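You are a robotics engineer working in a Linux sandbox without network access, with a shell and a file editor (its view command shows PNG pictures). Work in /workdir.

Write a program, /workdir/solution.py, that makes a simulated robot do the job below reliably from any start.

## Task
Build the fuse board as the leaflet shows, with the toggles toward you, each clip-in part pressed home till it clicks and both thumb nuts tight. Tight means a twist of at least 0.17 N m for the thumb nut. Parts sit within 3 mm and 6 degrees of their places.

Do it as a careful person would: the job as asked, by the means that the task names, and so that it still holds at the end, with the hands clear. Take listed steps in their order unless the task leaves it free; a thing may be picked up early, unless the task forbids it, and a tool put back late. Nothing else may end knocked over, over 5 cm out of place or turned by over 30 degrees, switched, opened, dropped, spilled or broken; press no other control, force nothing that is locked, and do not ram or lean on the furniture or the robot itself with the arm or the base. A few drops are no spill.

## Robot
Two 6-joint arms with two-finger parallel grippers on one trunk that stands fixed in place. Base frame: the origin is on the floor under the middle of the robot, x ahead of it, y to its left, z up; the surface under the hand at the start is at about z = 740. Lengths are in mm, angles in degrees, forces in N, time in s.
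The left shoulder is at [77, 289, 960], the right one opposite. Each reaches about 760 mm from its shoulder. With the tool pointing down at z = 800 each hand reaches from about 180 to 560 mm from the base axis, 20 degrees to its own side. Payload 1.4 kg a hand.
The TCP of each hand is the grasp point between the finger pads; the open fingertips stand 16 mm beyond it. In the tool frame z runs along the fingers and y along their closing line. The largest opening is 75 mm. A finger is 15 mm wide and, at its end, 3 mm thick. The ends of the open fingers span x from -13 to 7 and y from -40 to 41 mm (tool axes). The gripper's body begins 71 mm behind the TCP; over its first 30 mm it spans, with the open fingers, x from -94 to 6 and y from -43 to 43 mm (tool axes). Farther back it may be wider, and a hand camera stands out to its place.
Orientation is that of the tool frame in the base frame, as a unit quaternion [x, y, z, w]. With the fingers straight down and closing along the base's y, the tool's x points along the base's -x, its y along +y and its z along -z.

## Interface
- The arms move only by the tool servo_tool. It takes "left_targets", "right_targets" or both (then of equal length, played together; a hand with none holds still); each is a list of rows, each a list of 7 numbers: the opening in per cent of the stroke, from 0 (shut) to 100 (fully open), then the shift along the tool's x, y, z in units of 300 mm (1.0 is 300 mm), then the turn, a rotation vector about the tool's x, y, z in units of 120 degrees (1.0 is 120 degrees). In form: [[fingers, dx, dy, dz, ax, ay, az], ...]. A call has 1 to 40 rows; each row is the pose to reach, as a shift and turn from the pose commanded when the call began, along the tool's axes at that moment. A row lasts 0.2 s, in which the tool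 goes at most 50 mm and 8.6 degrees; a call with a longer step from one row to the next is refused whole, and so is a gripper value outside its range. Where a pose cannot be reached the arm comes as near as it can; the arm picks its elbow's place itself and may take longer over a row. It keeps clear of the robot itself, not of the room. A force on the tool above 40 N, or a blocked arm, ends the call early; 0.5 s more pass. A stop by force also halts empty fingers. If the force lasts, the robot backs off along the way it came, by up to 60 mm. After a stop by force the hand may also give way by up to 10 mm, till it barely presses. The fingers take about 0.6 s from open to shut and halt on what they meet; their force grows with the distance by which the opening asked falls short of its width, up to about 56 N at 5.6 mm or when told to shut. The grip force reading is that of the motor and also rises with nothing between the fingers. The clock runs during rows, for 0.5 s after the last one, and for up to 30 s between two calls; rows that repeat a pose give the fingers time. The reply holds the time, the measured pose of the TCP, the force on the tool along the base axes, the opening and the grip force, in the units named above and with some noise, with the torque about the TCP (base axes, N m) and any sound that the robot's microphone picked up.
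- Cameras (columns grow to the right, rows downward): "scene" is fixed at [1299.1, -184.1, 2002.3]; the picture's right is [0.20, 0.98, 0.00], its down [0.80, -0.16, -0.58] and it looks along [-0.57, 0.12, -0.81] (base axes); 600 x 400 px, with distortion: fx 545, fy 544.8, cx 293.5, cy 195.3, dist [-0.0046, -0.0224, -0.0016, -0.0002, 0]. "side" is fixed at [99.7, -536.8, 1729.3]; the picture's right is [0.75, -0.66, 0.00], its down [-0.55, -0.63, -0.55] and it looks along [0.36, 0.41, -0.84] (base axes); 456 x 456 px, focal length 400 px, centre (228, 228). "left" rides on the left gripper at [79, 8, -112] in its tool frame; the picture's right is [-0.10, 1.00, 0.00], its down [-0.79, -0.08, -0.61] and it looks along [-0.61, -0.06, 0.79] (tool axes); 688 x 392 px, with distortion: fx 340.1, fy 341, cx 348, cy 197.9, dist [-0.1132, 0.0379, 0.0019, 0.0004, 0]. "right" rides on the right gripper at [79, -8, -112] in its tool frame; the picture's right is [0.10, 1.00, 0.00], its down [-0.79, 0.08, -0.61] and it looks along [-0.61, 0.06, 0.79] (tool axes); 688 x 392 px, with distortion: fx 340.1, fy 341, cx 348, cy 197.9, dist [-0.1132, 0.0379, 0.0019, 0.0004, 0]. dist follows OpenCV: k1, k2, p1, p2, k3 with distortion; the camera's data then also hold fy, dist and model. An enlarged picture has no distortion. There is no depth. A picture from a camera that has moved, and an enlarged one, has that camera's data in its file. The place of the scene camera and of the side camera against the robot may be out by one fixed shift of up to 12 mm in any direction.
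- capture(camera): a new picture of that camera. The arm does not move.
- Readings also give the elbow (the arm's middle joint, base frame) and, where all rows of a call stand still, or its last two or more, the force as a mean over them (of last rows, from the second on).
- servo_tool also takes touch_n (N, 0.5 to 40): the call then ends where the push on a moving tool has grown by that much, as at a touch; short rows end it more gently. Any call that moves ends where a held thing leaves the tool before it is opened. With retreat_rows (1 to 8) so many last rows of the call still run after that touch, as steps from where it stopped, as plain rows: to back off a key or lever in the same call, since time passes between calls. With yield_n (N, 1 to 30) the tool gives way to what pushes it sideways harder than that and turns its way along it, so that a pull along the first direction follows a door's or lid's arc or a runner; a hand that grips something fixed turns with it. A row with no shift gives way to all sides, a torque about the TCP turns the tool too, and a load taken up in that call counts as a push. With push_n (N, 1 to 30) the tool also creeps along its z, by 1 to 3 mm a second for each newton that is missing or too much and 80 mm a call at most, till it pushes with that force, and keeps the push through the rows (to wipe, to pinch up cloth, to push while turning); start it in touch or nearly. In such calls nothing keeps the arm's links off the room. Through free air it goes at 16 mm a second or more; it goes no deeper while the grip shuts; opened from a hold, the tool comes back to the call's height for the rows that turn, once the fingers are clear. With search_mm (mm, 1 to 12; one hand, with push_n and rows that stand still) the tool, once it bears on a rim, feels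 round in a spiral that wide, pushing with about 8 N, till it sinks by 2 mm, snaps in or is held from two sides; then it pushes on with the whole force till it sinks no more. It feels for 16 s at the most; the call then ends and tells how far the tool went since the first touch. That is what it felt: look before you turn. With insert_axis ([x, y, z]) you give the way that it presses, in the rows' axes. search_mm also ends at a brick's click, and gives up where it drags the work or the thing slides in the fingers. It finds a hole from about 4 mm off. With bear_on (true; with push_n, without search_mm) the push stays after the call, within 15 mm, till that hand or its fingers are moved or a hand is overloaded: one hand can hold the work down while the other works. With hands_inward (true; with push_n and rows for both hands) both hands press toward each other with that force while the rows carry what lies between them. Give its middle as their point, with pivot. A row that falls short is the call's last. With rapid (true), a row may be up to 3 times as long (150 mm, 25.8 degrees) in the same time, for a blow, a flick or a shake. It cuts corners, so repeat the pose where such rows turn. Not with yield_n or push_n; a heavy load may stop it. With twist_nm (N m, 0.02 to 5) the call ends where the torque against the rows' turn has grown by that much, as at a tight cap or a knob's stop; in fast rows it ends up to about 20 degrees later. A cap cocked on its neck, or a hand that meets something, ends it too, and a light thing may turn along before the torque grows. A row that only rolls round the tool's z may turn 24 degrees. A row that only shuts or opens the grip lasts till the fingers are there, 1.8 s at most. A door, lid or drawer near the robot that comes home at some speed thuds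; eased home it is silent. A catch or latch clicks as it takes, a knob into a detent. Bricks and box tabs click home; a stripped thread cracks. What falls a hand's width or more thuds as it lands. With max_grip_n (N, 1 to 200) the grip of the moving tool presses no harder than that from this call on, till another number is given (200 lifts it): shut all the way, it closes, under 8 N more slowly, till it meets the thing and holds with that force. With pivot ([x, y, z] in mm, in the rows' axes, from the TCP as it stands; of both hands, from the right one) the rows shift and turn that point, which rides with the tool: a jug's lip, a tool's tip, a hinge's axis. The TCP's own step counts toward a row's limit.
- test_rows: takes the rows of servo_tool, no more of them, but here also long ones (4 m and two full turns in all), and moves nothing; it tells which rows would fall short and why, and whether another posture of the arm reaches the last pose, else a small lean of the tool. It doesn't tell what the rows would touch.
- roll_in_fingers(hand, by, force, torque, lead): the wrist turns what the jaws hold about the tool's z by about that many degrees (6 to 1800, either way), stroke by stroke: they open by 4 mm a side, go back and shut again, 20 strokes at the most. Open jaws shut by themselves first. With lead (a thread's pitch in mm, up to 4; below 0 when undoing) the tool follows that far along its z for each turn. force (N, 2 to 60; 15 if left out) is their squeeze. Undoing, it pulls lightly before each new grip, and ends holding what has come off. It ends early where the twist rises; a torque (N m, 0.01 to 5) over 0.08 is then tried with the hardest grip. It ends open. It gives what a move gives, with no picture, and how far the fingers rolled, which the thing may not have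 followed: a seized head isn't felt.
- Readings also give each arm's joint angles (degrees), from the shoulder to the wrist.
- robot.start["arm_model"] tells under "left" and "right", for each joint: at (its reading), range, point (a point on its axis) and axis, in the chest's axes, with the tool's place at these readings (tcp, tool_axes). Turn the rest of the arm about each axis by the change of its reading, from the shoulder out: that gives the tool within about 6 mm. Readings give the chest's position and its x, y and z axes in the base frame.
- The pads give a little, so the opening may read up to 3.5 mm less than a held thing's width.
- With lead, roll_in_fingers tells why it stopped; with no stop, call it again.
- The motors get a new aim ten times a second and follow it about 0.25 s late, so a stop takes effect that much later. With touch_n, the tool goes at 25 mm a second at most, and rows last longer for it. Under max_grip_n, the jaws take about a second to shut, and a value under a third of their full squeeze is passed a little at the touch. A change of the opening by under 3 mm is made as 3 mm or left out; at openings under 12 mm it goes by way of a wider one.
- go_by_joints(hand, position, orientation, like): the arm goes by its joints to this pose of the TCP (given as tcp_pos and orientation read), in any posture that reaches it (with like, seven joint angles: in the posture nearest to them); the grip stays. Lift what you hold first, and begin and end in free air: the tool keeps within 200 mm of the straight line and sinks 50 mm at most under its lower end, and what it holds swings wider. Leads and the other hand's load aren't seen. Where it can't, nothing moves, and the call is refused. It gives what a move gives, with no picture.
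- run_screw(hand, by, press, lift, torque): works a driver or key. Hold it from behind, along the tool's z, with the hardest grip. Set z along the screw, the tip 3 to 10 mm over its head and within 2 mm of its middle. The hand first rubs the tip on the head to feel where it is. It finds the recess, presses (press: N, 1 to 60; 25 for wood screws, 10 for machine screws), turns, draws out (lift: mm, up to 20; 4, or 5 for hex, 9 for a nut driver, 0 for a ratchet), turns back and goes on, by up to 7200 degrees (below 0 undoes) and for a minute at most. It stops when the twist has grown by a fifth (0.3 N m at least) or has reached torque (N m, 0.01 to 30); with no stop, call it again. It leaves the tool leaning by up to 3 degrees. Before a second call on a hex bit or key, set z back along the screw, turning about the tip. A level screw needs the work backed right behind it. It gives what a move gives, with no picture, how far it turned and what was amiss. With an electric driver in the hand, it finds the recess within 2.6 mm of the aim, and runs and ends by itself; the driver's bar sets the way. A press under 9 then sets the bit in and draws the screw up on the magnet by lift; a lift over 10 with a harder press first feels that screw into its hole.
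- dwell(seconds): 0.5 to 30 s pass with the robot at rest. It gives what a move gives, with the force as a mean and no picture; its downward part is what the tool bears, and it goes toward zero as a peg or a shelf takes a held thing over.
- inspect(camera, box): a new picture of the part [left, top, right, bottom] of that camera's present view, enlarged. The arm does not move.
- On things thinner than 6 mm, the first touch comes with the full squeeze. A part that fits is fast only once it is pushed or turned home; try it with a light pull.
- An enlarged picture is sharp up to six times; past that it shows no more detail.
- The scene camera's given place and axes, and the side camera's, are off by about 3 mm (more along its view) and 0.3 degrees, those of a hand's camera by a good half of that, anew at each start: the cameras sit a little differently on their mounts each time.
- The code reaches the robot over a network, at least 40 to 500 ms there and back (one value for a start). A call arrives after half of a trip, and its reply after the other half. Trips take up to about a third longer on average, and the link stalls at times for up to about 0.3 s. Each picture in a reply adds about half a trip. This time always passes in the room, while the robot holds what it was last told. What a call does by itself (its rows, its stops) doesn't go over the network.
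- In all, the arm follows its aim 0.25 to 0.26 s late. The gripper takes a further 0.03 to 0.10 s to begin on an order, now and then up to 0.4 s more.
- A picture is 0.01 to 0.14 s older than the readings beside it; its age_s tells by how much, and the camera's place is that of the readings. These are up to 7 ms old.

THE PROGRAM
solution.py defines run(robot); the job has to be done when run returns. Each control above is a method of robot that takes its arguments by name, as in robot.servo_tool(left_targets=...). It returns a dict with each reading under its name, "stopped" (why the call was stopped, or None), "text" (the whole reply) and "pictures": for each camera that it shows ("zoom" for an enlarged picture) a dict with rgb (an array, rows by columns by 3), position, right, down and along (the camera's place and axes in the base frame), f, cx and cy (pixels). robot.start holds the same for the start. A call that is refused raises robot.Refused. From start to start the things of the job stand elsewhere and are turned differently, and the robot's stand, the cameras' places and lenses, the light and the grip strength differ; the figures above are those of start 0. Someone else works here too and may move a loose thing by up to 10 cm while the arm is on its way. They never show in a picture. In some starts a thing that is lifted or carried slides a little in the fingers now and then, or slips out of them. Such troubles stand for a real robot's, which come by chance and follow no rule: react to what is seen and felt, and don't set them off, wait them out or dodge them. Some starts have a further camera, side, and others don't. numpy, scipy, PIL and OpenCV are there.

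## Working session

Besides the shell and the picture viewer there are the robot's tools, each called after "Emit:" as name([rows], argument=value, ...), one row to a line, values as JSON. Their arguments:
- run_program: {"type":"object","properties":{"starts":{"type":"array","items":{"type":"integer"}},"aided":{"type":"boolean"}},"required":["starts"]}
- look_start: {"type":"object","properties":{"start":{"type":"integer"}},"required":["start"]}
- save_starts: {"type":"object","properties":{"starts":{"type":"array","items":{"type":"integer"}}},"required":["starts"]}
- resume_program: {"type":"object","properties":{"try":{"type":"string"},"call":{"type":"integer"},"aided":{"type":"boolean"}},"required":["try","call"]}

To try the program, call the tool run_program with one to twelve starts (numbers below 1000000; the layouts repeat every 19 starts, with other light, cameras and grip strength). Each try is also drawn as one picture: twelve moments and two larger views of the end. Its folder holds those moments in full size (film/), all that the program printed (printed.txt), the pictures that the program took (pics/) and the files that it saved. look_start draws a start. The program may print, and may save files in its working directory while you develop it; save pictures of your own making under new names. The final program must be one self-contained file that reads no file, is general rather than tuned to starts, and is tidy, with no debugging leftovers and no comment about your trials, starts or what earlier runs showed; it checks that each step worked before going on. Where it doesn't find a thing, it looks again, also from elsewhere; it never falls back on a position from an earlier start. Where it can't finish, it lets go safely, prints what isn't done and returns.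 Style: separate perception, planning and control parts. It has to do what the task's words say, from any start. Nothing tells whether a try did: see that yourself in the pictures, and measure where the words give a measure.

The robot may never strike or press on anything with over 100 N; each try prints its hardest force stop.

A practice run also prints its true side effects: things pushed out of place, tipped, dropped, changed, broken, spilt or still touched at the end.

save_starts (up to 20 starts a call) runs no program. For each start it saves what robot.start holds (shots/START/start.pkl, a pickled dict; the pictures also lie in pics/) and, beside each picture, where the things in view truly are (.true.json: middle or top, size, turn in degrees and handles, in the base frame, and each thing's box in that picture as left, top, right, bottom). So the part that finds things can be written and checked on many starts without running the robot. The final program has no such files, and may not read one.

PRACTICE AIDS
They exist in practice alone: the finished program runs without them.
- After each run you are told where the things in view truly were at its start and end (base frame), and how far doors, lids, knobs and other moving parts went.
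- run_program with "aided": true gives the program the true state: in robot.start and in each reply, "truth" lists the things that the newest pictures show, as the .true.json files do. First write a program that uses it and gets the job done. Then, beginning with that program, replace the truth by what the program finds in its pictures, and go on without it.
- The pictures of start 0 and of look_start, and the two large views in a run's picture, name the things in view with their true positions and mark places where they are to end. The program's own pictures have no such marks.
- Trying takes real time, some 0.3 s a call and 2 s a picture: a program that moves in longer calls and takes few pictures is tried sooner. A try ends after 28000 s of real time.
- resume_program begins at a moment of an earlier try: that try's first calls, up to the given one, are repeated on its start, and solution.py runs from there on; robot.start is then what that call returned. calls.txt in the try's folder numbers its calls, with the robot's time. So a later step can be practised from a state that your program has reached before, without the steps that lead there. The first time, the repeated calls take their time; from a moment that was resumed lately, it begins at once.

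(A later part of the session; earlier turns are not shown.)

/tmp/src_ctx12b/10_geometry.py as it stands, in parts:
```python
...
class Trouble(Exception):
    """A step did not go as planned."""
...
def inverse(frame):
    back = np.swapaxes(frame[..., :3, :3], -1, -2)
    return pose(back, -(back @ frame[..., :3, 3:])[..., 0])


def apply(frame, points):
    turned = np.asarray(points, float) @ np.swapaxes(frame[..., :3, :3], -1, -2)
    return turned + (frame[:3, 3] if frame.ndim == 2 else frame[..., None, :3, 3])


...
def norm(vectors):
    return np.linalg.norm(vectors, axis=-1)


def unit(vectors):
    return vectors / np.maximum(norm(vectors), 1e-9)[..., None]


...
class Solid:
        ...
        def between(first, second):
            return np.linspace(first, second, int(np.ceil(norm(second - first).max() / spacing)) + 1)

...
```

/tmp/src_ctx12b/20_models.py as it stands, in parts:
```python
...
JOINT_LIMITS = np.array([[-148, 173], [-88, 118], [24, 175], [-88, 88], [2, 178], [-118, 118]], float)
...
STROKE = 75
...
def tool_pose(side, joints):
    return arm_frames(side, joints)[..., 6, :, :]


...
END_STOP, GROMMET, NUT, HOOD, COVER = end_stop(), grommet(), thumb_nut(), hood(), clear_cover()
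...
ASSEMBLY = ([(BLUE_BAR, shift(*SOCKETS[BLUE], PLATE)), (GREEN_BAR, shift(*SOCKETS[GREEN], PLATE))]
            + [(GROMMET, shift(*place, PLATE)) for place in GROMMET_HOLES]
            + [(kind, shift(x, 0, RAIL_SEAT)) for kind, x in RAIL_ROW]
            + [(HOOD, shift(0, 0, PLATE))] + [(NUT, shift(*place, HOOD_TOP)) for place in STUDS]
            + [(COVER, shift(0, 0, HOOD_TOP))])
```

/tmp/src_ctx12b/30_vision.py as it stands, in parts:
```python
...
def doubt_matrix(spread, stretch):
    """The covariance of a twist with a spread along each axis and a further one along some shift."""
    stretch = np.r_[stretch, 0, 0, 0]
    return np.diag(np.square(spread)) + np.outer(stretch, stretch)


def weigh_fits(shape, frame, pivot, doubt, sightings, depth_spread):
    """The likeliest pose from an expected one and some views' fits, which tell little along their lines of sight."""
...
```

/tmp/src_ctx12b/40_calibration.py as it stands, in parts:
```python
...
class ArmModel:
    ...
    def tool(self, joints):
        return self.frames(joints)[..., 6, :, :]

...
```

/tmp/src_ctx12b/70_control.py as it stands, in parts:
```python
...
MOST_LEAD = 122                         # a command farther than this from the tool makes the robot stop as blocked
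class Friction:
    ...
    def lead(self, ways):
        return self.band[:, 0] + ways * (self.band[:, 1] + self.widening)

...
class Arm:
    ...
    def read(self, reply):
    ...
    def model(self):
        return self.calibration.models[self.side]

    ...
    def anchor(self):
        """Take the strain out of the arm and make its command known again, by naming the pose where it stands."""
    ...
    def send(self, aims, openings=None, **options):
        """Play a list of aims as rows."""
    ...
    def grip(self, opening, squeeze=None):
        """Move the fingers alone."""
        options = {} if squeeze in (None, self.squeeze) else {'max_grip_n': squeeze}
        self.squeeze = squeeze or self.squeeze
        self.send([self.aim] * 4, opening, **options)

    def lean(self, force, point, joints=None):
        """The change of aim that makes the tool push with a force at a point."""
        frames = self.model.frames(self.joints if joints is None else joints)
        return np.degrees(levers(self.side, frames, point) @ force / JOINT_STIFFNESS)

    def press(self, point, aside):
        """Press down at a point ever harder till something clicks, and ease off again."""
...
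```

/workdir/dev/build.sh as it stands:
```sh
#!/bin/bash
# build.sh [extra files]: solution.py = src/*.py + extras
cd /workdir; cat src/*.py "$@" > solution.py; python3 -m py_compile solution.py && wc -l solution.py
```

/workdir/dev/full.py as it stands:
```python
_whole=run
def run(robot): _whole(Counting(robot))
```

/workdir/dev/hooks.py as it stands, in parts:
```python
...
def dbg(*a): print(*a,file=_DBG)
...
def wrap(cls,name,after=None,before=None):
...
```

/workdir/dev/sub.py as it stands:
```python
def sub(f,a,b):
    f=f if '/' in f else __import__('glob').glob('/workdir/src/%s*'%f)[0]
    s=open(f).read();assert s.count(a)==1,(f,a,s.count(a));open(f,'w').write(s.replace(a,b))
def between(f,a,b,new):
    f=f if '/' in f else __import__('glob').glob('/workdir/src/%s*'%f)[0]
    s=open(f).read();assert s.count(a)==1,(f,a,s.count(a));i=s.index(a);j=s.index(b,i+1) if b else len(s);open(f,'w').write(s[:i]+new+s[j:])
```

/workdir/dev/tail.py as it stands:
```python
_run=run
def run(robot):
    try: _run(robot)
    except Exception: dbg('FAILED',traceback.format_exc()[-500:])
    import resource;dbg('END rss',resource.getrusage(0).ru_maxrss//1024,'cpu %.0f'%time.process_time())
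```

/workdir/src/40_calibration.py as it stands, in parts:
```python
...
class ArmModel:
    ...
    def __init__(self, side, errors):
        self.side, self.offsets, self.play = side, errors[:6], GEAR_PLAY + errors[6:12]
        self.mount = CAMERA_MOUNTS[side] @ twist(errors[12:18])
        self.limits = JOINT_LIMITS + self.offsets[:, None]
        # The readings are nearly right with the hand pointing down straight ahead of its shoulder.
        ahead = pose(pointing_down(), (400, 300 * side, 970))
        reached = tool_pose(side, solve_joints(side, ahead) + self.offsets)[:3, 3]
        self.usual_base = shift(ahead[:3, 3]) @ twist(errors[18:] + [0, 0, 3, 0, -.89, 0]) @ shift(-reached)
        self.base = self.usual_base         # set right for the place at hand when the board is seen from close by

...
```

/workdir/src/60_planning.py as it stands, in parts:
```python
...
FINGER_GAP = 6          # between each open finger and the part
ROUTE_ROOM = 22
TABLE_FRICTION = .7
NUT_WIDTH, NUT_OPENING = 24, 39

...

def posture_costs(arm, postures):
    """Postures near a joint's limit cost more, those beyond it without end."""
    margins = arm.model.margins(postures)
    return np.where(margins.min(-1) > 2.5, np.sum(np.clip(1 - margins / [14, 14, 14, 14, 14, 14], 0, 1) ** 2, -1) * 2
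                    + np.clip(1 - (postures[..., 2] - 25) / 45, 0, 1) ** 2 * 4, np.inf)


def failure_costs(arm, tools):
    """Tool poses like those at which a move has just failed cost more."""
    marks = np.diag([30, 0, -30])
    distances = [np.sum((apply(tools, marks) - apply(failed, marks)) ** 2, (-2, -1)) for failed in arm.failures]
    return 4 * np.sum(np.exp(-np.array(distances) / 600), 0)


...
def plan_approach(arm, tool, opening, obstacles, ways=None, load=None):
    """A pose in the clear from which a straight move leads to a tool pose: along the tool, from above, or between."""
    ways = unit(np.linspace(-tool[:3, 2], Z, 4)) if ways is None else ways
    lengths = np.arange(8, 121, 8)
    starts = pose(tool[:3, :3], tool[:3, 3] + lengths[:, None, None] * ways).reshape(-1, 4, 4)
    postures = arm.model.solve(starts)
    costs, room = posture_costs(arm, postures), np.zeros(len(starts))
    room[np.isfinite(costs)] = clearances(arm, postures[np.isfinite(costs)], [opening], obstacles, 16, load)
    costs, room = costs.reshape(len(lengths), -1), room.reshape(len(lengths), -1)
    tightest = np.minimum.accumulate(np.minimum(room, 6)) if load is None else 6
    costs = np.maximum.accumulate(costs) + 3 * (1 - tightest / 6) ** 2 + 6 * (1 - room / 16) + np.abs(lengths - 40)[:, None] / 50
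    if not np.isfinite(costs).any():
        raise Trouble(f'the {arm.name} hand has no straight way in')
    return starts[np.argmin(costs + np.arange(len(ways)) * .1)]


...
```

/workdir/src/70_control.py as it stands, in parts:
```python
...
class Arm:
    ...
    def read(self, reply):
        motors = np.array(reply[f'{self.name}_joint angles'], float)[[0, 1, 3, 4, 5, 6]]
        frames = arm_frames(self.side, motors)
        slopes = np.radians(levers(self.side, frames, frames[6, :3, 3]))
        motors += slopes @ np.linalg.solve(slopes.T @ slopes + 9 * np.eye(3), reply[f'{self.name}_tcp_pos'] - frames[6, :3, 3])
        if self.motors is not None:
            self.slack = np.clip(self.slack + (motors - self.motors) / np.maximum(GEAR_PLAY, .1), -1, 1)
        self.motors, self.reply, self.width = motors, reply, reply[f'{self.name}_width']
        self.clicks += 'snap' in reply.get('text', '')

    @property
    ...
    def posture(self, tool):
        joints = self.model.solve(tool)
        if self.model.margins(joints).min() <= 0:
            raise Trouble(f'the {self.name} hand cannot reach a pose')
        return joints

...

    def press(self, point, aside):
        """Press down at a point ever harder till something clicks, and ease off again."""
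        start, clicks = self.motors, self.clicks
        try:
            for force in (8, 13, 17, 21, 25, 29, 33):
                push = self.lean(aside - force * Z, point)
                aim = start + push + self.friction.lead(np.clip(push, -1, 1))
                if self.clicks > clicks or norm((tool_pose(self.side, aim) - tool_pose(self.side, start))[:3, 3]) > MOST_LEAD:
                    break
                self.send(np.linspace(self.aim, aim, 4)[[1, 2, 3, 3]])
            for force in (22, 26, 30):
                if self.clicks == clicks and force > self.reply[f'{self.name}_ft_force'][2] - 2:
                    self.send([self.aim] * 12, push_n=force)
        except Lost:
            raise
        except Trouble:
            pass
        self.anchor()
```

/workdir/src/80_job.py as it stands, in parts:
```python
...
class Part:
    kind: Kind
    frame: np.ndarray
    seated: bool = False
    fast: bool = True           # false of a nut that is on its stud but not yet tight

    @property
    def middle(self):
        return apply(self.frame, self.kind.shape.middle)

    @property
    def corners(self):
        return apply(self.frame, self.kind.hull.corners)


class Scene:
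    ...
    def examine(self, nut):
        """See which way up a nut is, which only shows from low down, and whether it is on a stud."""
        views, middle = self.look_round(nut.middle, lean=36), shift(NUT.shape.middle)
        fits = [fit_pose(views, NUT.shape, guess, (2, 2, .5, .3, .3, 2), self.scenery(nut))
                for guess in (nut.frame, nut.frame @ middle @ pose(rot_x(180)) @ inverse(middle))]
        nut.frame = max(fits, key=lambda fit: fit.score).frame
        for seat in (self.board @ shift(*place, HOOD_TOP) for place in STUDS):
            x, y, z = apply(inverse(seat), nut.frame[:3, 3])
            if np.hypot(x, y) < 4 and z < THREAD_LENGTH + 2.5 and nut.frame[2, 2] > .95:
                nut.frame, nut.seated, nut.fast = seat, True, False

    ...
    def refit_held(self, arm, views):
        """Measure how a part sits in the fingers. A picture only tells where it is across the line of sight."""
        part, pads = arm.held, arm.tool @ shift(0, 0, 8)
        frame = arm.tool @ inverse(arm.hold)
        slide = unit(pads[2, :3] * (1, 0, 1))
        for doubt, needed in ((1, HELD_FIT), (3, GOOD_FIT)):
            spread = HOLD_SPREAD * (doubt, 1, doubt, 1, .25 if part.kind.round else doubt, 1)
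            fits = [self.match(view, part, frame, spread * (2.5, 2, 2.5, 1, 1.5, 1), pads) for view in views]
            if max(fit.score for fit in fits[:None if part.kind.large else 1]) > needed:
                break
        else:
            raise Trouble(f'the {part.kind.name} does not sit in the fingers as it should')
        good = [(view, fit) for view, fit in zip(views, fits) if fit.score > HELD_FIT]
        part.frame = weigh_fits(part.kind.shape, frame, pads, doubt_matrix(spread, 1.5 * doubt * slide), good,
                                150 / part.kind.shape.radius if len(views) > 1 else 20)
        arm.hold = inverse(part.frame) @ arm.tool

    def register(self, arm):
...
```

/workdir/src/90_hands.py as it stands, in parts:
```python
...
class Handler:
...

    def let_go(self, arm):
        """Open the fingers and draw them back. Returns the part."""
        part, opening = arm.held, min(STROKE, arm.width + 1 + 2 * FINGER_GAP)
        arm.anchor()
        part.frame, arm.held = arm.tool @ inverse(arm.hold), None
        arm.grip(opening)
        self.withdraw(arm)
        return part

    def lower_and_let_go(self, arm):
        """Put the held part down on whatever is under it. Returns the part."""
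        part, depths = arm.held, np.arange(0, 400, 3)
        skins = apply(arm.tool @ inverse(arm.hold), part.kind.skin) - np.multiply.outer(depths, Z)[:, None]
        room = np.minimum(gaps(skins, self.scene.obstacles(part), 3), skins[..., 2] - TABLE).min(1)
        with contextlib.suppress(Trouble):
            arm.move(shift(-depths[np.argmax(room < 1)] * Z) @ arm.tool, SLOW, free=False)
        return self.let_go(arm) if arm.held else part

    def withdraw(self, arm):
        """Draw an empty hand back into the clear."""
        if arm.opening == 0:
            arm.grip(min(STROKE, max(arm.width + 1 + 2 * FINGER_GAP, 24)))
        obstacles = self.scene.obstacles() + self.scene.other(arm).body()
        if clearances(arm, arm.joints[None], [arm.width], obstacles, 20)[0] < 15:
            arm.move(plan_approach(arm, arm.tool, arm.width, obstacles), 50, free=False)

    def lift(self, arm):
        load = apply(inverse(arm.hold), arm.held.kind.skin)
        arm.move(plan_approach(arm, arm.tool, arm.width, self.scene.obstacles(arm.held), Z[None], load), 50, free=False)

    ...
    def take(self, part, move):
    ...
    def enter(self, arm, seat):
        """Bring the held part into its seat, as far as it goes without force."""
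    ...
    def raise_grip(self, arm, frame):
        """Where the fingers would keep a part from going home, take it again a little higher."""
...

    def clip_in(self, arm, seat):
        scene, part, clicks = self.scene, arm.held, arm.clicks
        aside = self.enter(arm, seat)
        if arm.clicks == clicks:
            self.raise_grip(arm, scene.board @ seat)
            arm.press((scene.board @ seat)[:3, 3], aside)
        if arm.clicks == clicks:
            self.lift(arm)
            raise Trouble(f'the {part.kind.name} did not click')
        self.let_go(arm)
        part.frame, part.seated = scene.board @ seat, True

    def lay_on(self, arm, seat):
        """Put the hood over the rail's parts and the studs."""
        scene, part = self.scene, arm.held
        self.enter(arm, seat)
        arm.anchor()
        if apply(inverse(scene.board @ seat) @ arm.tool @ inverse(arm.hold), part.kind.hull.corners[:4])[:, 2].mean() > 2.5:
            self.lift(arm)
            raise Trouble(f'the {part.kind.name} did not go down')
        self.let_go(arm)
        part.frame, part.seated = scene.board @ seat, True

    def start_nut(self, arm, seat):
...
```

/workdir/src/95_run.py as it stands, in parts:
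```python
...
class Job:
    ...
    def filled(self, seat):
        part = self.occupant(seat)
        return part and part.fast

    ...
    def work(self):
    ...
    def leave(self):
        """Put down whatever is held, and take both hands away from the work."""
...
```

```bash
cd /workdir && cp -r src /tmp/src_ctx13a && head -30 src/10_geometry.py && python3 - <<'E'
exec(open('dev/sub.py').read())
# joint limits
sub('40',"self.limits = JOINT_LIMITS + self.offsets[:, None]","self.limits = JOINT_LIMITS + np.c_[np.maximum(self.offsets, 0), np.minimum(self.offsets, 0)]")
between('60',"def posture_costs(arm, postures):","def failure_costs",'''def posture_costs(arm, postures, least_margin=2.5):
    """Postures near a joint's limit cost more, those beyond it without end."""
    margins = arm.model.margins(postures)
    costs = 2 * np.sum(np.clip(1 - margins / 14, 0, 1) ** 2, -1) + 4 * np.clip(1 - (postures[..., 2] - 25) / 45, 0, 1) ** 2
    return np.where(margins.min(-1) > least_margin, costs, np.inf)


''')
sub('60',"""    costs, room = posture_costs(arm, postures), np.zeros(len(starts))
    room[np.isfinite""","""    costs, room = posture_costs(arm, postures), np.zeros(len(starts))
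    costs = np.minimum(costs, posture_costs(arm, postures, -LIMIT_LEEWAY) + 10)
    room[np.isfinite""")
sub('60',"ROUTE_ROOM = 22\n","ROUTE_ROOM = 22\nLIMIT_LEEWAY = 2.5      # by how much a joint may be asked past its limit where nothing else will do\n")
sub('70',"if self.model.margins(joints).min() <= 0:","if self.model.margins(joints).min() <= -LIMIT_LEEWAY:")
# clicks
sub('70',"""        self.clicks += 'snap' in reply.get('text', '')
""","""        sounds = ' '.join(re.findall('heard: (.*)', reply.get('text', '')))
        self.clicks += sounds.count('snap') - sounds.count('pop')       # a clip pops when it comes undone
""")
between('70',"    def press(self, point, aside):",None,'''    def press(self, point, aside, clicks):
        """Press down at a point ever harder till there are more than so many clicks, and ease off again."""
        start = self.motors
        try:
            for force in (8, 13, 17, 21, 25, 29, 33):
                push = self.lean(aside - force * Z, point)
                aim = start + push + self.friction.lead(np.clip(push, -1, 1))
                if self.clicks > clicks or norm((tool_pose(self.side, aim) - tool_pose(self.side, start))[:3, 3]) > MOST_LEAD:
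                    break
                self.send(np.linspace(self.aim, aim, 4)[[1, 2, 3, 3]])
            for force in (22, 26, 30) if self.tool[2, 2] < -.83 else ():
                if self.clicks == clicks and force > self.reply[f'{self.name}_ft_force'][2] - 2:
                    self.send([self.aim] * 12, push_n=force)
        except Lost:
            raise
        except Trouble:
            pass
        self.anchor()
''')
between('90',"    def let_go(self, arm):","    def lower_and_let_go",'''    def let_go(self, arm, seat=None):
        """Open the fingers and draw them back, leaving the part where it is or in a seat. Returns the part."""
        part, opening = arm.held, min(STROKE, arm.width + 1 + 2 * FINGER_GAP)
        arm.anchor()
        part.frame, arm.held = arm.tool @ inverse(arm.hold), None
        if seat is not None:
            part.seat(self.scene.board @ seat)
        arm.grip(opening)
        self.withdraw(arm)
        return part

''')
between('90',"    def clip_in(self, arm, seat):","    def lay_on",'''    def clip_in(self, arm, seat):
        scene, part, clicks = self.scene, arm.held, arm.clicks
        try:
            aside = self.enter(arm, seat)
            if arm.clicks <= clicks:
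                self.raise_grip(arm, scene.board @ seat)
                arm.press((scene.board @ seat)[:3, 3], aside, clicks)
        except Trouble:
            if arm.clicks <= clicks:
                raise
            arm.held = part
        if arm.clicks <= clicks:
            self.lift(arm)
            raise Trouble(f'the {part.kind.name} did not click')
        self.let_go(arm, seat)

''')
sub('90',"""did not go down')
        self.let_go(arm)
        part.frame, part.seated = scene.board @ seat, True
""","""did not go down')
        self.let_go(arm, seat)
""")
sub('90',"""        self.let_go(arm)
        part.frame, part.seated, part.fast = scene.board @ seat, True, False
""","""        self.let_go(arm, seat)
""")
sub('80',"""    @property
    def corners(self):
        return apply(self.frame, self.kind.hull.corners)
""","""    def seat(self, frame):
        self.frame, self.seated, self.fast = frame, True, self.kind is not NUT
""")
sub('80',"nut.frame, nut.seated, nut.fast = seat, True, False","nut.seat(seat)")
sub('80',"""        part.frame = weigh_fits(part.kind.shape, frame, pads, doubt_matrix(spread, 1.5 * doubt * slide), good,
                                150 / part.kind.shape.radius if len(views) > 1 else 20)
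        arm.hold = inverse(part.frame) @ arm.tool
""","""        seen = weigh_fits(part.kind.shape, frame, pads, doubt_matrix(spread, 1.5 * doubt * slide), good,
                          150 / part.kind.shape.radius if len(views) > 1 else 20)
        before, after = (apply(place, part.kind.hull.corners) for place in (frame, seen))
        across = norm(np.cross(after - before, unit(before - views[0].frame[:3, 3]))).mean()
        part.frame = seen if len(views) > 1 or across > .6 else frame       # the hand's own picture repeats its small errors
        arm.hold = inverse(part.frame) @ arm.tool
""")
E
grep -n "\.corners" src/*.py | grep -v "hull.corners\|shape.corners\|BOARD.corners\|self.corners\|solid.corners"
```

```text
import contextlib
import functools
import itertools
from dataclasses import dataclass, field

import cv2
import numpy as np
from scipy import ndimage
from scipy.spatial import ConvexHull
from scipy.spatial.transform import Rotation


class Trouble(Exception):
    """A step did not go as planned."""


class Stuck(Trouble):
    """No move was found for the scene as it is believed to be."""


class Lost(Trouble):
    """A part is not where it was thought to be."""

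    def __init__(self, part, how):
        super().__init__(f'the {part.kind.name} {how}')
        self.part = part


# ======================================================================================
# Geometry. Lengths are in mm, angles in degrees, poses are 4 x 4 matrices.
src/10_geometry.py:184:        self.radii = np.array([norm(s.corners - s.centre).max() for s in solids])
src/10_geometry.py:189:        starts = np.cumsum([0] + [len(s.corners) for s in solids])
src/20_models.py:97:HAND_EDGES = np.vstack([PALM[0].corners, CAMERA_BODY.corners])
```

```bash
cd /workdir && python3 - <<'E'
exec(open('dev/sub.py').read())
sub('10',"import itertools\nfrom dataclasses import dataclass, field","import itertools\nimport re\nfrom dataclasses import dataclass")
between('95',"def run(robot):",None,'''    def faults(self):
        """What is not as it should be."""
        faults = [f'the {kind.name} is not fitted' for kind, seat in ASSEMBLY if not self.filled(seat)]
        clipped = sum(part.seated and part.kind not in (HOOD, NUT) for part in self.scene.parts)
        return faults + ['a clip has come undone'] * (sum(arm.clicks for arm in self.scene.arms) < clipped)


def run(robot):
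    job = Job(Scene(robot))
    try:
        job.work()
    except Exception as trouble:
        print(f'Stopped: {trouble}.')
    job.leave()
    faults = job.faults()
    print('Not done: ' + ', '.join(faults) + '.' if faults else 'The fuse board is built.')
''')
sub('95',"                    break\n\n\n    def faults","                    break\n\n    def faults")
E
grep -n "field(" src/*.py; cat >> dev/hooks.py <<'E'
def _rp(r,pre,self,parts):
    S=self.scene
    for name in ['left','right']+S.cameras.fixed:
        try: S.cameras.take(name,apply(parts[-1].frame,parts[-1].kind.hull.corners),6)
        except Exception as e: dbg('x',repr(e))
        dbg('ENDTRUTH',name,[(t['name'],np.round(t['centre'],1).tolist(),t.get('tilt')) for t in STATE.get('last',[]) if any(w in t['name'] for w in('cover','nut','hood'))],'want',[(p.kind.name,p.middle.round(1).tolist()) for p in parts])
wrap(Job,'report',_rp)
E
cat > dev/noside.py <<'E'
def _ns(r,pre,self,robot,arms):
    if 'side' in self.fixed and int(round(robot.start['left_tcp_pos'][0]*10))%2: self.fixed.remove('side');dbg('NOSIDE')
wrap(Cameras,'__init__',_ns)
E
echo "VERB=0" > dev/blob.py; dev/build.sh dev/hooks.py dev/full.py dev/noside.py dev/blob.py dev/tail.py; grep -n "'side'\|\"side\"" src/*.py
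```

```text
3020 solution.py
```

Emit:
run_program(starts=[228,229,230,231,232,234,236,237], aided=true)

```text
start 228: the program ran to its end; ended at 3115 s after 1439 calls; force stops 0; side effects: none; picture: runs/062_start228/film.png
truly, at the start (base frame, mm): fuse board hood middle [681.0, 383.0, 772.0], turned -62.0 degrees; red toggle main switch middle [704.0, -395.0, 758.0], turned 148.0 degrees; blue toggle safety switch middle [370.0, -522.0, 758.0], turned -96.0 degrees; green toggle breaker middle [506.0, -345.0, 776.0], turned -84.0 degrees; orange toggle breaker middle [446.0, -208.0, 776.0], turned -77.0 degrees; black toggle breaker middle [481.0, -397.0, 776.0], turned -81.0 degrees; black toggle breaker middle [588.0, -390.0, 776.0], turned -90.0 degrees; purple toggle breaker middle [438.0, -269.0, 776.0], turned -67.0 degrees; yellow toggle breaker middle [462.0, -446.0, 776.0], turned -97.0 degrees; end stop middle [600.0, -248.0, 745.0], turned -64.0 degrees; end stop middle [532.0, -199.0, 745.0], turned 172.0 degrees; blue terminal bar middle [273.0, -298.0, 747.0], turned -95.0 degrees; green terminal bar middle [338.0, -160.0, 747.0], turned -74.0 degrees; cable grommet middle [292.0, 272.0, 752.0], turned 15.0 degrees; cable grommet middle [251.0, 376.0, 752.0], turned 55.0 degrees; cable grommet middle [357.0, 3.0, 752.0], turned 35.0 degrees
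truly, at the end (base frame, mm): fuse board hood middle [484.0, -1.0, 789.0], turned -90.0 degrees; red toggle main switch middle [485.0, 72.0, 796.0], turned -90.0 degrees; blue toggle safety switch middle [485.0, 36.0, 796.0], turned -90.0 degrees; green toggle breaker middle [485.0, 9.0, 796.0], turned -90.0 degrees; orange toggle breaker middle [485.0, -9.0, 796.0], turned -90.0 degrees; black toggle breaker middle [485.0, -27.0, 796.0], turned -90.0 degrees; black toggle breaker middle [485.0, -45.0, 796.0], turned -90.0 degrees; purple toggle breaker middle [485.0, -63.0, 796.0], turned -90.0 degrees; yellow toggle breaker middle [485.0, -81.0, 796.0], turned -90.0 degrees; end stop middle [485.0, -96.0, 777.0], turned -90.0 degrees; end stop middle [485.0, 96.0, 777.0], turned -90.0 degrees; blue terminal bar middle [413.0, 46.0, 769.0], turned 90.0 degrees; green terminal bar middle [413.0, -50.0, 769.0], turned 90.0 degrees; cable grommet middle [553.0, 0.0, 770.0], turned 36.0 degrees; cable grommet middle [553.0, -60.0, 770.0], turned 166.0 degrees; thumb nut middle [549.0, -112.0, 815.0], turned -170.0 degrees
The hood is seen 0.4 mm and 0.1 degrees from its place.
The clear cover is seen 2.1 mm and 1.1 degrees from its place.
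The thumb nut is seen 0.6 mm and 0.2 degrees from its place.
The thumb nut is seen 0.9 mm and 0.2 degrees from its place.
The fuse board is built.

start 229: the program ran to its end; ended at 3326 s after 1532 calls; force stops 0; side effects: none; picture: runs/062_start229/film.png
truly, at the start (base frame, mm): fuse board hood middle [686.0, 352.0, 772.0], turned -112.0 degrees; red toggle main switch middle [397.0, -534.0, 758.0], turned 87.0 degrees; blue toggle safety switch middle [514.0, -577.0, 758.0], turned -135.0 degrees; green toggle breaker middle [477.0, -399.0, 776.0], turned -72.0 degrees; orange toggle breaker middle [572.0, -317.0, 776.0], turned -119.0 degrees; black toggle breaker middle [426.0, -461.0, 776.0], turned -100.0 degrees; black toggle breaker middle [610.0, -412.0, 776.0], turned -111.0 degrees; purple toggle breaker middle [440.0, -245.0, 776.0], turned -107.0 degrees; yellow toggle breaker middle [632.0, -518.0, 776.0], turned -55.0 degrees; end stop middle [636.0, -240.0, 745.0], turned -54.0 degrees; end stop middle [622.0, -26.0, 745.0], turned 179.0 degrees; blue terminal bar middle [299.0, -307.0, 747.0], turned -153.0 degrees; green terminal bar middle [379.0, -340.0, 747.0], turned -96.0 degrees; cable grommet middle [338.0, 10.0, 752.0], turned -111.0 degrees; cable grommet middle [525.0, 131.0, 752.0], turned -124.0 degrees; cable grommet middle [306.0, 328.0, 752.0], turned 102.0 degrees
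truly, at the end (base frame, mm): fuse board hood middle [485.0, -49.0, 789.0], turned 90.0 degrees; red toggle main switch middle [485.0, 22.0, 796.0], turned -90.0 degrees; blue toggle safety switch middle [485.0, -14.0, 796.0], turned -90.0 degrees; green toggle breaker middle [485.0, -41.0, 796.0], turned -90.0 degrees; orange toggle breaker middle [485.0, -59.0, 796.0], turned -90.0 degrees; black toggle breaker middle [485.0, -77.0, 796.0], turned -90.0 degrees; black toggle breaker middle [485.0, -95.0, 796.0], turned -90.0 degrees; purple toggle breaker middle [485.0, -113.0, 796.0], turned -90.0 degrees; yellow toggle breaker middle [485.0, -131.0, 796.0], turned -90.0 degrees; end stop middle [485.0, -145.0, 777.0], turned -90.0 degrees; end stop middle [485.0, 46.0, 777.0], turned 91.0 degrees; blue terminal bar middle [413.0, -4.0, 769.0], turned -90.0 degrees; green terminal bar middle [413.0, -100.0, 769.0], turned 90.0 degrees; cable grommet middle [553.0, 10.0, 770.0], turned -69.0 degrees; cable grommet middle [553.0, -50.0, 770.0], turned -111.0 degrees; cable grommet middle [553.0, -110.0, 770.0], turned -88.0 degrees
The hood is seen 0.3 mm and 0.1 degrees from its place.
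The clear cover is seen 3.4 mm and 0.5 degrees from its place.
The thumb nut is seen 0.4 mm and 0.2 degrees from its place.
The thumb nut is seen 0.6 mm and 0.1 degrees from its place.
The fuse board is built.

start 230: the program ran to its end; ended at 4191 s after 2017 calls; force stops 0; side effects: none; picture: runs/062_start230/film.png
truly, at the start (base frame, mm): fuse board hood middle [706.0, 386.0, 772.0], turned 97.0 degrees; red toggle main switch middle [652.0, 97.0, 758.0], turned 155.0 degrees; blue toggle safety switch middle [484.0, -472.0, 758.0], turned 4.0 degrees; green toggle breaker middle [486.0, -313.0, 776.0], turned -80.0 degrees; orange toggle breaker middle [592.0, -176.0, 776.0], turned -83.0 degrees; black toggle breaker middle [467.0, -363.0, 776.0], turned -85.0 degrees; black toggle breaker middle [725.0, -295.0, 776.0], turned -86.0 degrees; purple toggle breaker middle [491.0, -271.0, 776.0], turned -92.0 degrees; yellow toggle breaker middle [653.0, -414.0, 776.0], turned -79.0 degrees; end stop middle [678.0, -143.0, 745.0], turned -32.0 degrees; end stop middle [280.0, 26.0, 745.0], turned -43.0 degrees; blue terminal bar middle [374.0, -200.0, 747.0], turned 30.0 degrees; green terminal bar middle [261.0, -153.0, 747.0], turned 94.0 degrees; cable grommet middle [375.0, 491.0, 752.0], turned -135.0 degrees; cable grommet middle [395.0, 226.0, 752.0], turned -20.0 degrees; cable grommet middle [335.0, 109.0, 752.0], turned 86.0 degrees
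truly, at the end (base frame, mm): fuse board hood middle [484.0, 51.0, 789.0], turned 90.0 degrees; red toggle main switch middle [485.0, 122.0, 796.0], turned -90.0 degrees; blue toggle safety switch middle [485.0, 86.0, 796.0], turned -90.0 degrees; green toggle breaker middle [485.0, 59.0, 796.0], turned -90.0 degrees; orange toggle breaker middle [485.0, 41.0, 796.0], turned -90.0 degrees; black toggle breaker middle [485.0, 23.0, 796.0], turned -90.0 degrees; black toggle breaker middle [485.0, 5.0, 796.0], turned -90.0 degrees; purple toggle breaker middle [485.0, -13.0, 796.0], turned -90.0 degrees; yellow toggle breaker middle [485.0, -31.0, 796.0], turned -90.0 degrees; end stop middle [485.0, -46.0, 777.0], turned -90.0 degrees; end stop middle [485.0, 146.0, 777.0], turned -90.0 degrees; blue terminal bar middle [413.0, 96.0, 769.0], turned 90.0 degrees; green terminal bar middle [413.0, 0.0, 769.0], turned -90.0 degrees; cable grommet middle [553.0, 50.0, 770.0], turned -169.0 degrees; cable grommet middle [553.0, -10.0, 770.0], turned 169.0 degrees; cable grommet middle [553.0, 110.0, 770.0], turned 101.0 degrees
The thumb nut is seen 0.7 mm and 0.3 degrees from its place.
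The thumb nut is seen 0.4 mm and 0.2 degrees from its place.
The hood is seen 0.7 mm and 0.2 degrees from its place.
The clear cover is seen 3.9 mm and 0.8 degrees from its place.
The fuse board is built.

start 231: the program ran to its end; ended at 3909 s after 1912 calls; force stops 1, the hardest at 40 N; side effects: none; picture: runs/062_start231/film.png
truly, at the start (base frame, mm): fuse board hood middle [667.0, 325.0, 772.0], turned -90.0 degrees; red toggle main switch middle [776.0, -394.0, 758.0], turned 87.0 degrees; blue toggle safety switch middle [344.0, -337.0, 758.0], turned 36.0 degrees; green toggle breaker middle [466.0, -349.0, 776.0], turned -111.0 degrees; orange toggle breaker middle [546.0, -256.0, 776.0], turned -97.0 degrees; black toggle breaker middle [569.0, -346.0, 776.0], turned -85.0 degrees; black toggle breaker middle [671.0, -293.0, 776.0], turned -96.0 degrees; purple toggle breaker middle [426.0, -254.0, 776.0], turned -88.0 degrees; yellow toggle breaker middle [671.0, -418.0, 776.0], turned -59.0 degrees; end stop middle [407.0, -187.0, 745.0], turned 137.0 degrees; end stop middle [338.0, -80.0, 745.0], turned -32.0 degrees; blue terminal bar middle [558.0, -190.0, 747.0], turned 41.0 degrees; green terminal bar middle [352.0, -438.0, 747.0], turned -12.0 degrees; cable grommet middle [328.0, 17.0, 752.0], turned 27.0 degrees; cable grommet middle [374.0, 121.0, 752.0], turned -37.0 degrees; cable grommet middle [696.0, 119.0, 752.0], turned -158.0 degrees
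truly, at the end (base frame, mm): fuse board hood middle [535.0, 1.0, 789.0], turned -90.0 degrees; red toggle main switch middle [535.0, 72.0, 796.0], turned -90.0 degrees; blue toggle safety switch middle [535.0, 36.0, 796.0], turned -90.0 degrees; green toggle breaker middle [535.0, 9.0, 796.0], turned -90.0 degrees; orange toggle breaker middle [535.0, -9.0, 796.0], turned -90.0 degrees; black toggle breaker middle [535.0, -27.0, 796.0], turned -90.0 degrees; black toggle breaker middle [535.0, -45.0, 796.0], turned -90.0 degrees; purple toggle breaker middle [535.0, -63.0, 796.0], turned -90.0 degrees; yellow toggle breaker middle [535.0, -81.0, 796.0], turned -90.0 degrees; end stop middle [535.0, 96.0, 777.0], turned 91.0 degrees; end stop middle [535.0, -95.0, 777.0], turned -91.0 degrees; blue terminal bar middle [463.0, 46.0, 769.0], turned 90.0 degrees; green terminal bar middle [463.0, -50.0, 769.0], turned 90.0 degrees; cable grommet middle [603.0, 60.0, 770.0], turned 29.0 degrees; cable grommet middle [603.0, -60.0, 770.0], turned 33.0 degrees; thumb nut middle [599.0, -112.0, 815.0], turned 120.0 degrees
The clear cover is seen 3.4 mm and 1.1 degrees from its place.
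The thumb nut is seen 0.4 mm and 0.3 degrees from its place.
The thumb nut is seen 0.6 mm and 0.3 degrees from its place.
The hood is seen 0.6 mm and 0.3 degrees from its place.
The fuse board is built.

start 232: the program ran to its end; ended at 2813 s after 1398 calls; force stops 0; side effects: none; picture: runs/062_start232/film.png
truly, at the start (base frame, mm): fuse board hood middle [749.0, 315.0, 772.0], turned 33.0 degrees; red toggle main switch middle [641.0, -168.0, 758.0], turned 17.0 degrees; blue toggle safety switch middle [656.0, -294.0, 776.0], turned -61.0 degrees; green toggle breaker middle [370.0, -322.0, 776.0], turned -86.0 degrees; orange toggle breaker middle [518.0, -306.0, 776.0], turned -87.0 degrees; black toggle breaker middle [460.0, -485.0, 776.0], turned -95.0 degrees; black toggle breaker middle [491.0, -410.0, 776.0], turned -60.0 degrees; purple toggle breaker middle [481.0, -348.0, 776.0], turned -90.0 degrees; yellow toggle breaker middle [724.0, -485.0, 776.0], turned -123.0 degrees; end stop middle [318.0, -55.0, 745.0], turned 178.0 degrees; end stop middle [624.0, -52.0, 745.0], turned 48.0 degrees; blue terminal bar middle [296.0, -142.0, 747.0], turned -12.0 degrees; green terminal bar middle [316.0, -429.0, 747.0], turned -92.0 degrees; cable grommet middle [289.0, 126.0, 752.0], turned -5.0 degrees; cable grommet middle [516.0, 171.0, 752.0], turned 49.0 degrees; cable grommet middle [444.0, 123.0, 752.0], turned -22.0 degrees
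truly, at the end (base frame, mm): fuse board hood middle [485.0, -51.0, 789.0], turned -90.0 degrees; red toggle main switch middle [485.0, 22.0, 796.0], turned -90.0 degrees; blue toggle safety switch middle [485.0, -14.0, 796.0], turned -90.0 degrees; green toggle breaker middle [485.0, -41.0, 796.0], turned -90.0 degrees; orange toggle breaker middle [485.0, -59.0, 796.0], turned -90.0 degrees; black toggle breaker middle [485.0, -77.0, 796.0], turned -90.0 degrees; black toggle breaker middle [485.0, -95.0, 796.0], turned -90.0 degrees; purple toggle breaker middle [485.0, -113.0, 796.0], turned -90.0 degrees; yellow toggle breaker middle [485.0, -131.0, 796.0], turned -90.0 degrees; end stop middle [485.0, 46.0, 777.0], turned 90.0 degrees; end stop middle [485.0, -146.0, 777.0], turned -90.0 degrees; blue terminal bar middle [413.0, -4.0, 769.0], turned 90.0 degrees; green terminal bar middle [413.0, -100.0, 769.0], turned 90.0 degrees; cable grommet middle [553.0, -50.0, 770.0], turned -29.0 degrees; cable grommet middle [553.0, 10.0, 770.0], turned 22.0 degrees; thumb nut middle [549.0, -162.0, 815.0], turned -20.0 degrees
The hood is seen 0.2 mm and 0.2 degrees from its place.
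The clear cover is seen 3.2 mm and 1.6 degrees from its place.
The thumb nut is seen 0.7 mm and 0.1 degrees from its place.
The thumb nut is seen 0.5 mm and 0.4 degrees from its place.
The fuse board is built.

start 234: the program ran to its end; ended at 2683 s after 1271 calls; force stops 0; side effects: none; picture: runs/062_start234/film.png
truly, at the start (base frame, mm): fuse board hood middle [738.0, 322.0, 772.0], turned 174.0 degrees; red toggle main switch middle [587.0, -271.0, 758.0], turned -33.0 degrees; blue toggle safety switch middle [665.0, -117.0, 758.0], turned -14.0 degrees; green toggle breaker middle [439.0, -341.0, 776.0], turned -89.0 degrees; orange toggle breaker middle [450.0, -232.0, 776.0], turned -110.0 degrees; black toggle breaker middle [365.0, -411.0, 776.0], turned -73.0 degrees; black toggle breaker middle [473.0, -390.0, 776.0], turned -87.0 degrees; purple toggle breaker middle [475.0, -305.0, 776.0], turned -89.0 degrees; yellow toggle breaker middle [680.0, -440.0, 776.0], turned -79.0 degrees; end stop middle [619.0, -370.0, 745.0], turned -95.0 degrees; end stop middle [270.0, -80.0, 745.0], turned 100.0 degrees; blue terminal bar middle [282.0, -333.0, 747.0], turned -25.0 degrees; green terminal bar middle [519.0, -174.0, 747.0], turned -167.0 degrees; cable grommet middle [650.0, 57.0, 752.0], turned -19.0 degrees; cable grommet middle [658.0, 162.0, 752.0], turned 144.0 degrees; cable grommet middle [284.0, 235.0, 752.0], turned 142.0 degrees
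truly, at the end (base frame, mm): fuse board hood middle [484.0, 1.0, 789.0], turned 90.0 degrees; red toggle main switch middle [485.0, 72.0, 796.0], turned -90.0 degrees; blue toggle safety switch middle [485.0, 36.0, 796.0], turned -90.0 degrees; green toggle breaker middle [485.0, 9.0, 796.0], turned -90.0 degrees; orange toggle breaker middle [485.0, -9.0, 796.0], turned -90.0 degrees; black toggle breaker middle [485.0, -27.0, 796.0], turned -90.0 degrees; black toggle breaker middle [485.0, -45.0, 796.0], turned -90.0 degrees; purple toggle breaker middle [485.0, -63.0, 796.0], turned -90.0 degrees; yellow toggle breaker middle [485.0, -81.0, 796.0], turned -90.0 degrees; end stop middle [485.0, -96.0, 777.0], turned -90.0 degrees; end stop middle [485.0, 96.0, 777.0], turned 90.0 degrees; blue terminal bar middle [413.0, 46.0, 769.0], turned 90.0 degrees; cable grommet middle [553.0, -60.0, 770.0], turned -71.0 degrees; cable grommet middle [553.0, 0.0, 770.0], turned 173.0 degrees; thumb nut middle [549.0, -112.0, 815.0], turned -67.0 degrees; thumb nut middle [421.0, 112.0, 815.0], turned 79.0 degrees
The hood is seen 0.2 mm and 0.1 degrees from its place.
The clear cover is seen 2.0 mm and 0.7 degrees from its place.
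The thumb nut is seen 0.6 mm and 0.2 degrees from its place.
The thumb nut is seen 0.9 mm and 0.2 degrees from its place.
The fuse board is built.

start 236: the program ran to its end; ended at 3214 s after 1402 calls; force stops 0; side effects: none; picture: runs/062_start236/film.png
truly, at the start (base frame, mm): fuse board hood middle [652.0, 327.0, 772.0], turned -1.0 degrees; red toggle main switch middle [465.0, -506.0, 758.0], turned 31.0 degrees; blue toggle safety switch middle [665.0, -63.0, 758.0], turned -51.0 degrees; green toggle breaker middle [396.0, -361.0, 776.0], turned -75.0 degrees; orange toggle breaker middle [449.0, -265.0, 776.0], turned -91.0 degrees; black toggle breaker middle [409.0, -417.0, 776.0], turned -83.0 degrees; black toggle breaker middle [542.0, -411.0, 776.0], turned -89.0 degrees; purple toggle breaker middle [582.0, -184.0, 776.0], turned -70.0 degrees; yellow toggle breaker middle [637.0, -457.0, 776.0], turned -95.0 degrees; end stop middle [311.0, -130.0, 745.0], turned 28.0 degrees; end stop middle [658.0, 78.0, 745.0], turned -82.0 degrees; blue terminal bar middle [678.0, -180.0, 747.0], turned 64.0 degrees; green terminal bar middle [534.0, -292.0, 747.0], turned -92.0 degrees; cable grommet middle [275.0, 441.0, 752.0], turned 49.0 degrees; cable grommet middle [235.0, 382.0, 752.0], turned 122.0 degrees; cable grommet middle [374.0, 366.0, 752.0], turned -137.0 degrees
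truly, at the end (base frame, mm): fuse board hood middle [485.0, 0.0, 789.0], turned -90.0 degrees; red toggle main switch middle [485.0, 72.0, 796.0], turned -90.0 degrees; blue toggle safety switch middle [485.0, 36.0, 796.0], turned -90.0 degrees; green toggle breaker middle [485.0, 9.0, 796.0], turned -90.0 degrees; orange toggle breaker middle [485.0, -9.0, 796.0], turned -90.0 degrees; black toggle breaker middle [485.0, -27.0, 796.0], turned -90.0 degrees; black toggle breaker middle [485.0, -45.0, 796.0], turned -90.0 degrees; purple toggle breaker middle [485.0, -63.0, 796.0], turned -90.0 degrees; yellow toggle breaker middle [485.0, -81.0, 796.0], turned -90.0 degrees; end stop middle [485.0, -95.0, 777.0], turned -90.0 degrees; end stop middle [485.0, 96.0, 777.0], turned 90.0 degrees; blue terminal bar middle [413.0, 46.0, 769.0], turned -90.0 degrees; green terminal bar middle [413.0, -50.0, 769.0], turned 90.0 degrees; cable grommet middle [553.0, 0.0, 770.0], turned -45.0 degrees; cable grommet middle [553.0, -60.0, 770.0], turned 69.0 degrees; cable grommet middle [553.0, 60.0, 770.0], turned 158.0 degrees
The hood is seen 0.2 mm and 0.2 degrees from its place.
The clear cover is seen 4.3 mm and 1.4 degrees from its place.
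The thumb nut is seen 0.3 mm and 0.2 degrees from its place.
The thumb nut is seen 0.6 mm and 0.3 degrees from its place.
The fuse board is built.

start 237: the program ran to its end; ended at 4443 s after 2137 calls; force stops 0; side effects: none; picture: runs/062_start237/film.png
truly, at the start (base frame, mm): fuse board hood middle [767.0, 414.0, 772.0], turned 86.0 degrees; red toggle main switch middle [797.0, -389.0, 758.0], turned -46.0 degrees; blue toggle safety switch middle [422.0, -166.0, 758.0], turned 156.0 degrees; green toggle breaker middle [495.0, -315.0, 776.0], turned -88.0 degrees; orange toggle breaker middle [546.0, -200.0, 776.0], turned -114.0 degrees; black toggle breaker middle [533.0, -385.0, 776.0], turned -80.0 degrees; black toggle breaker middle [668.0, -276.0, 776.0], turned -77.0 degrees; purple toggle breaker middle [501.0, -279.0, 776.0], turned -89.0 degrees; yellow toggle breaker middle [662.0, -404.0, 776.0], turned -96.0 degrees; end stop middle [684.0, -206.0, 745.0], turned 171.0 degrees; end stop middle [290.0, -91.0, 745.0], turned -156.0 degrees; blue terminal bar middle [323.0, 44.0, 747.0], turned 68.0 degrees; green terminal bar middle [400.0, -332.0, 747.0], turned -60.0 degrees; cable grommet middle [317.0, 353.0, 752.0], turned 129.0 degrees; cable grommet middle [254.0, 242.0, 752.0], turned 130.0 degrees; cable grommet middle [680.0, 75.0, 752.0], turned 49.0 degrees
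truly, at the end (base frame, mm): fuse board hood middle [536.0, 50.0, 789.0], turned -90.0 degrees; red toggle main switch middle [535.0, 122.0, 796.0], turned -90.0 degrees; blue toggle safety switch middle [535.0, 86.0, 795.0], turned -90.0 degrees; green toggle breaker middle [535.0, 59.0, 796.0], turned -90.0 degrees; orange toggle breaker middle [535.0, 41.0, 796.0], turned -90.0 degrees; black toggle breaker middle [535.0, 23.0, 796.0], turned -90.0 degrees; black toggle breaker middle [535.0, 5.0, 796.0], turned -90.0 degrees; purple toggle breaker middle [535.0, -13.0, 796.0], turned -90.0 degrees; yellow toggle breaker middle [535.0, -31.0, 796.0], turned -90.0 degrees; end stop middle [535.0, -46.0, 777.0], turned -90.0 degrees; blue terminal bar middle [463.0, 96.0, 769.0], turned -90.0 degrees; green terminal bar middle [463.0, 0.0, 769.0], turned 90.0 degrees; cable grommet middle [603.0, 110.0, 770.0], turned 92.0 degrees; cable grommet middle [603.0, 50.0, 770.0], turned -149.0 degrees; cable grommet middle [603.0, -10.0, 770.0], turned -17.0 degrees; thumb nut middle [599.0, -62.0, 815.0], turned -165.0 degrees
The clear cover is seen 3.2 mm and 0.4 degrees from its place.
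The thumb nut is seen 0.3 mm and 0.3 degrees from its place.
The thumb nut is seen 0.9 mm and 0.1 degrees from its place.
The hood is seen 0.4 mm and 0.1 degrees from its place.
The fuse board is built.
```

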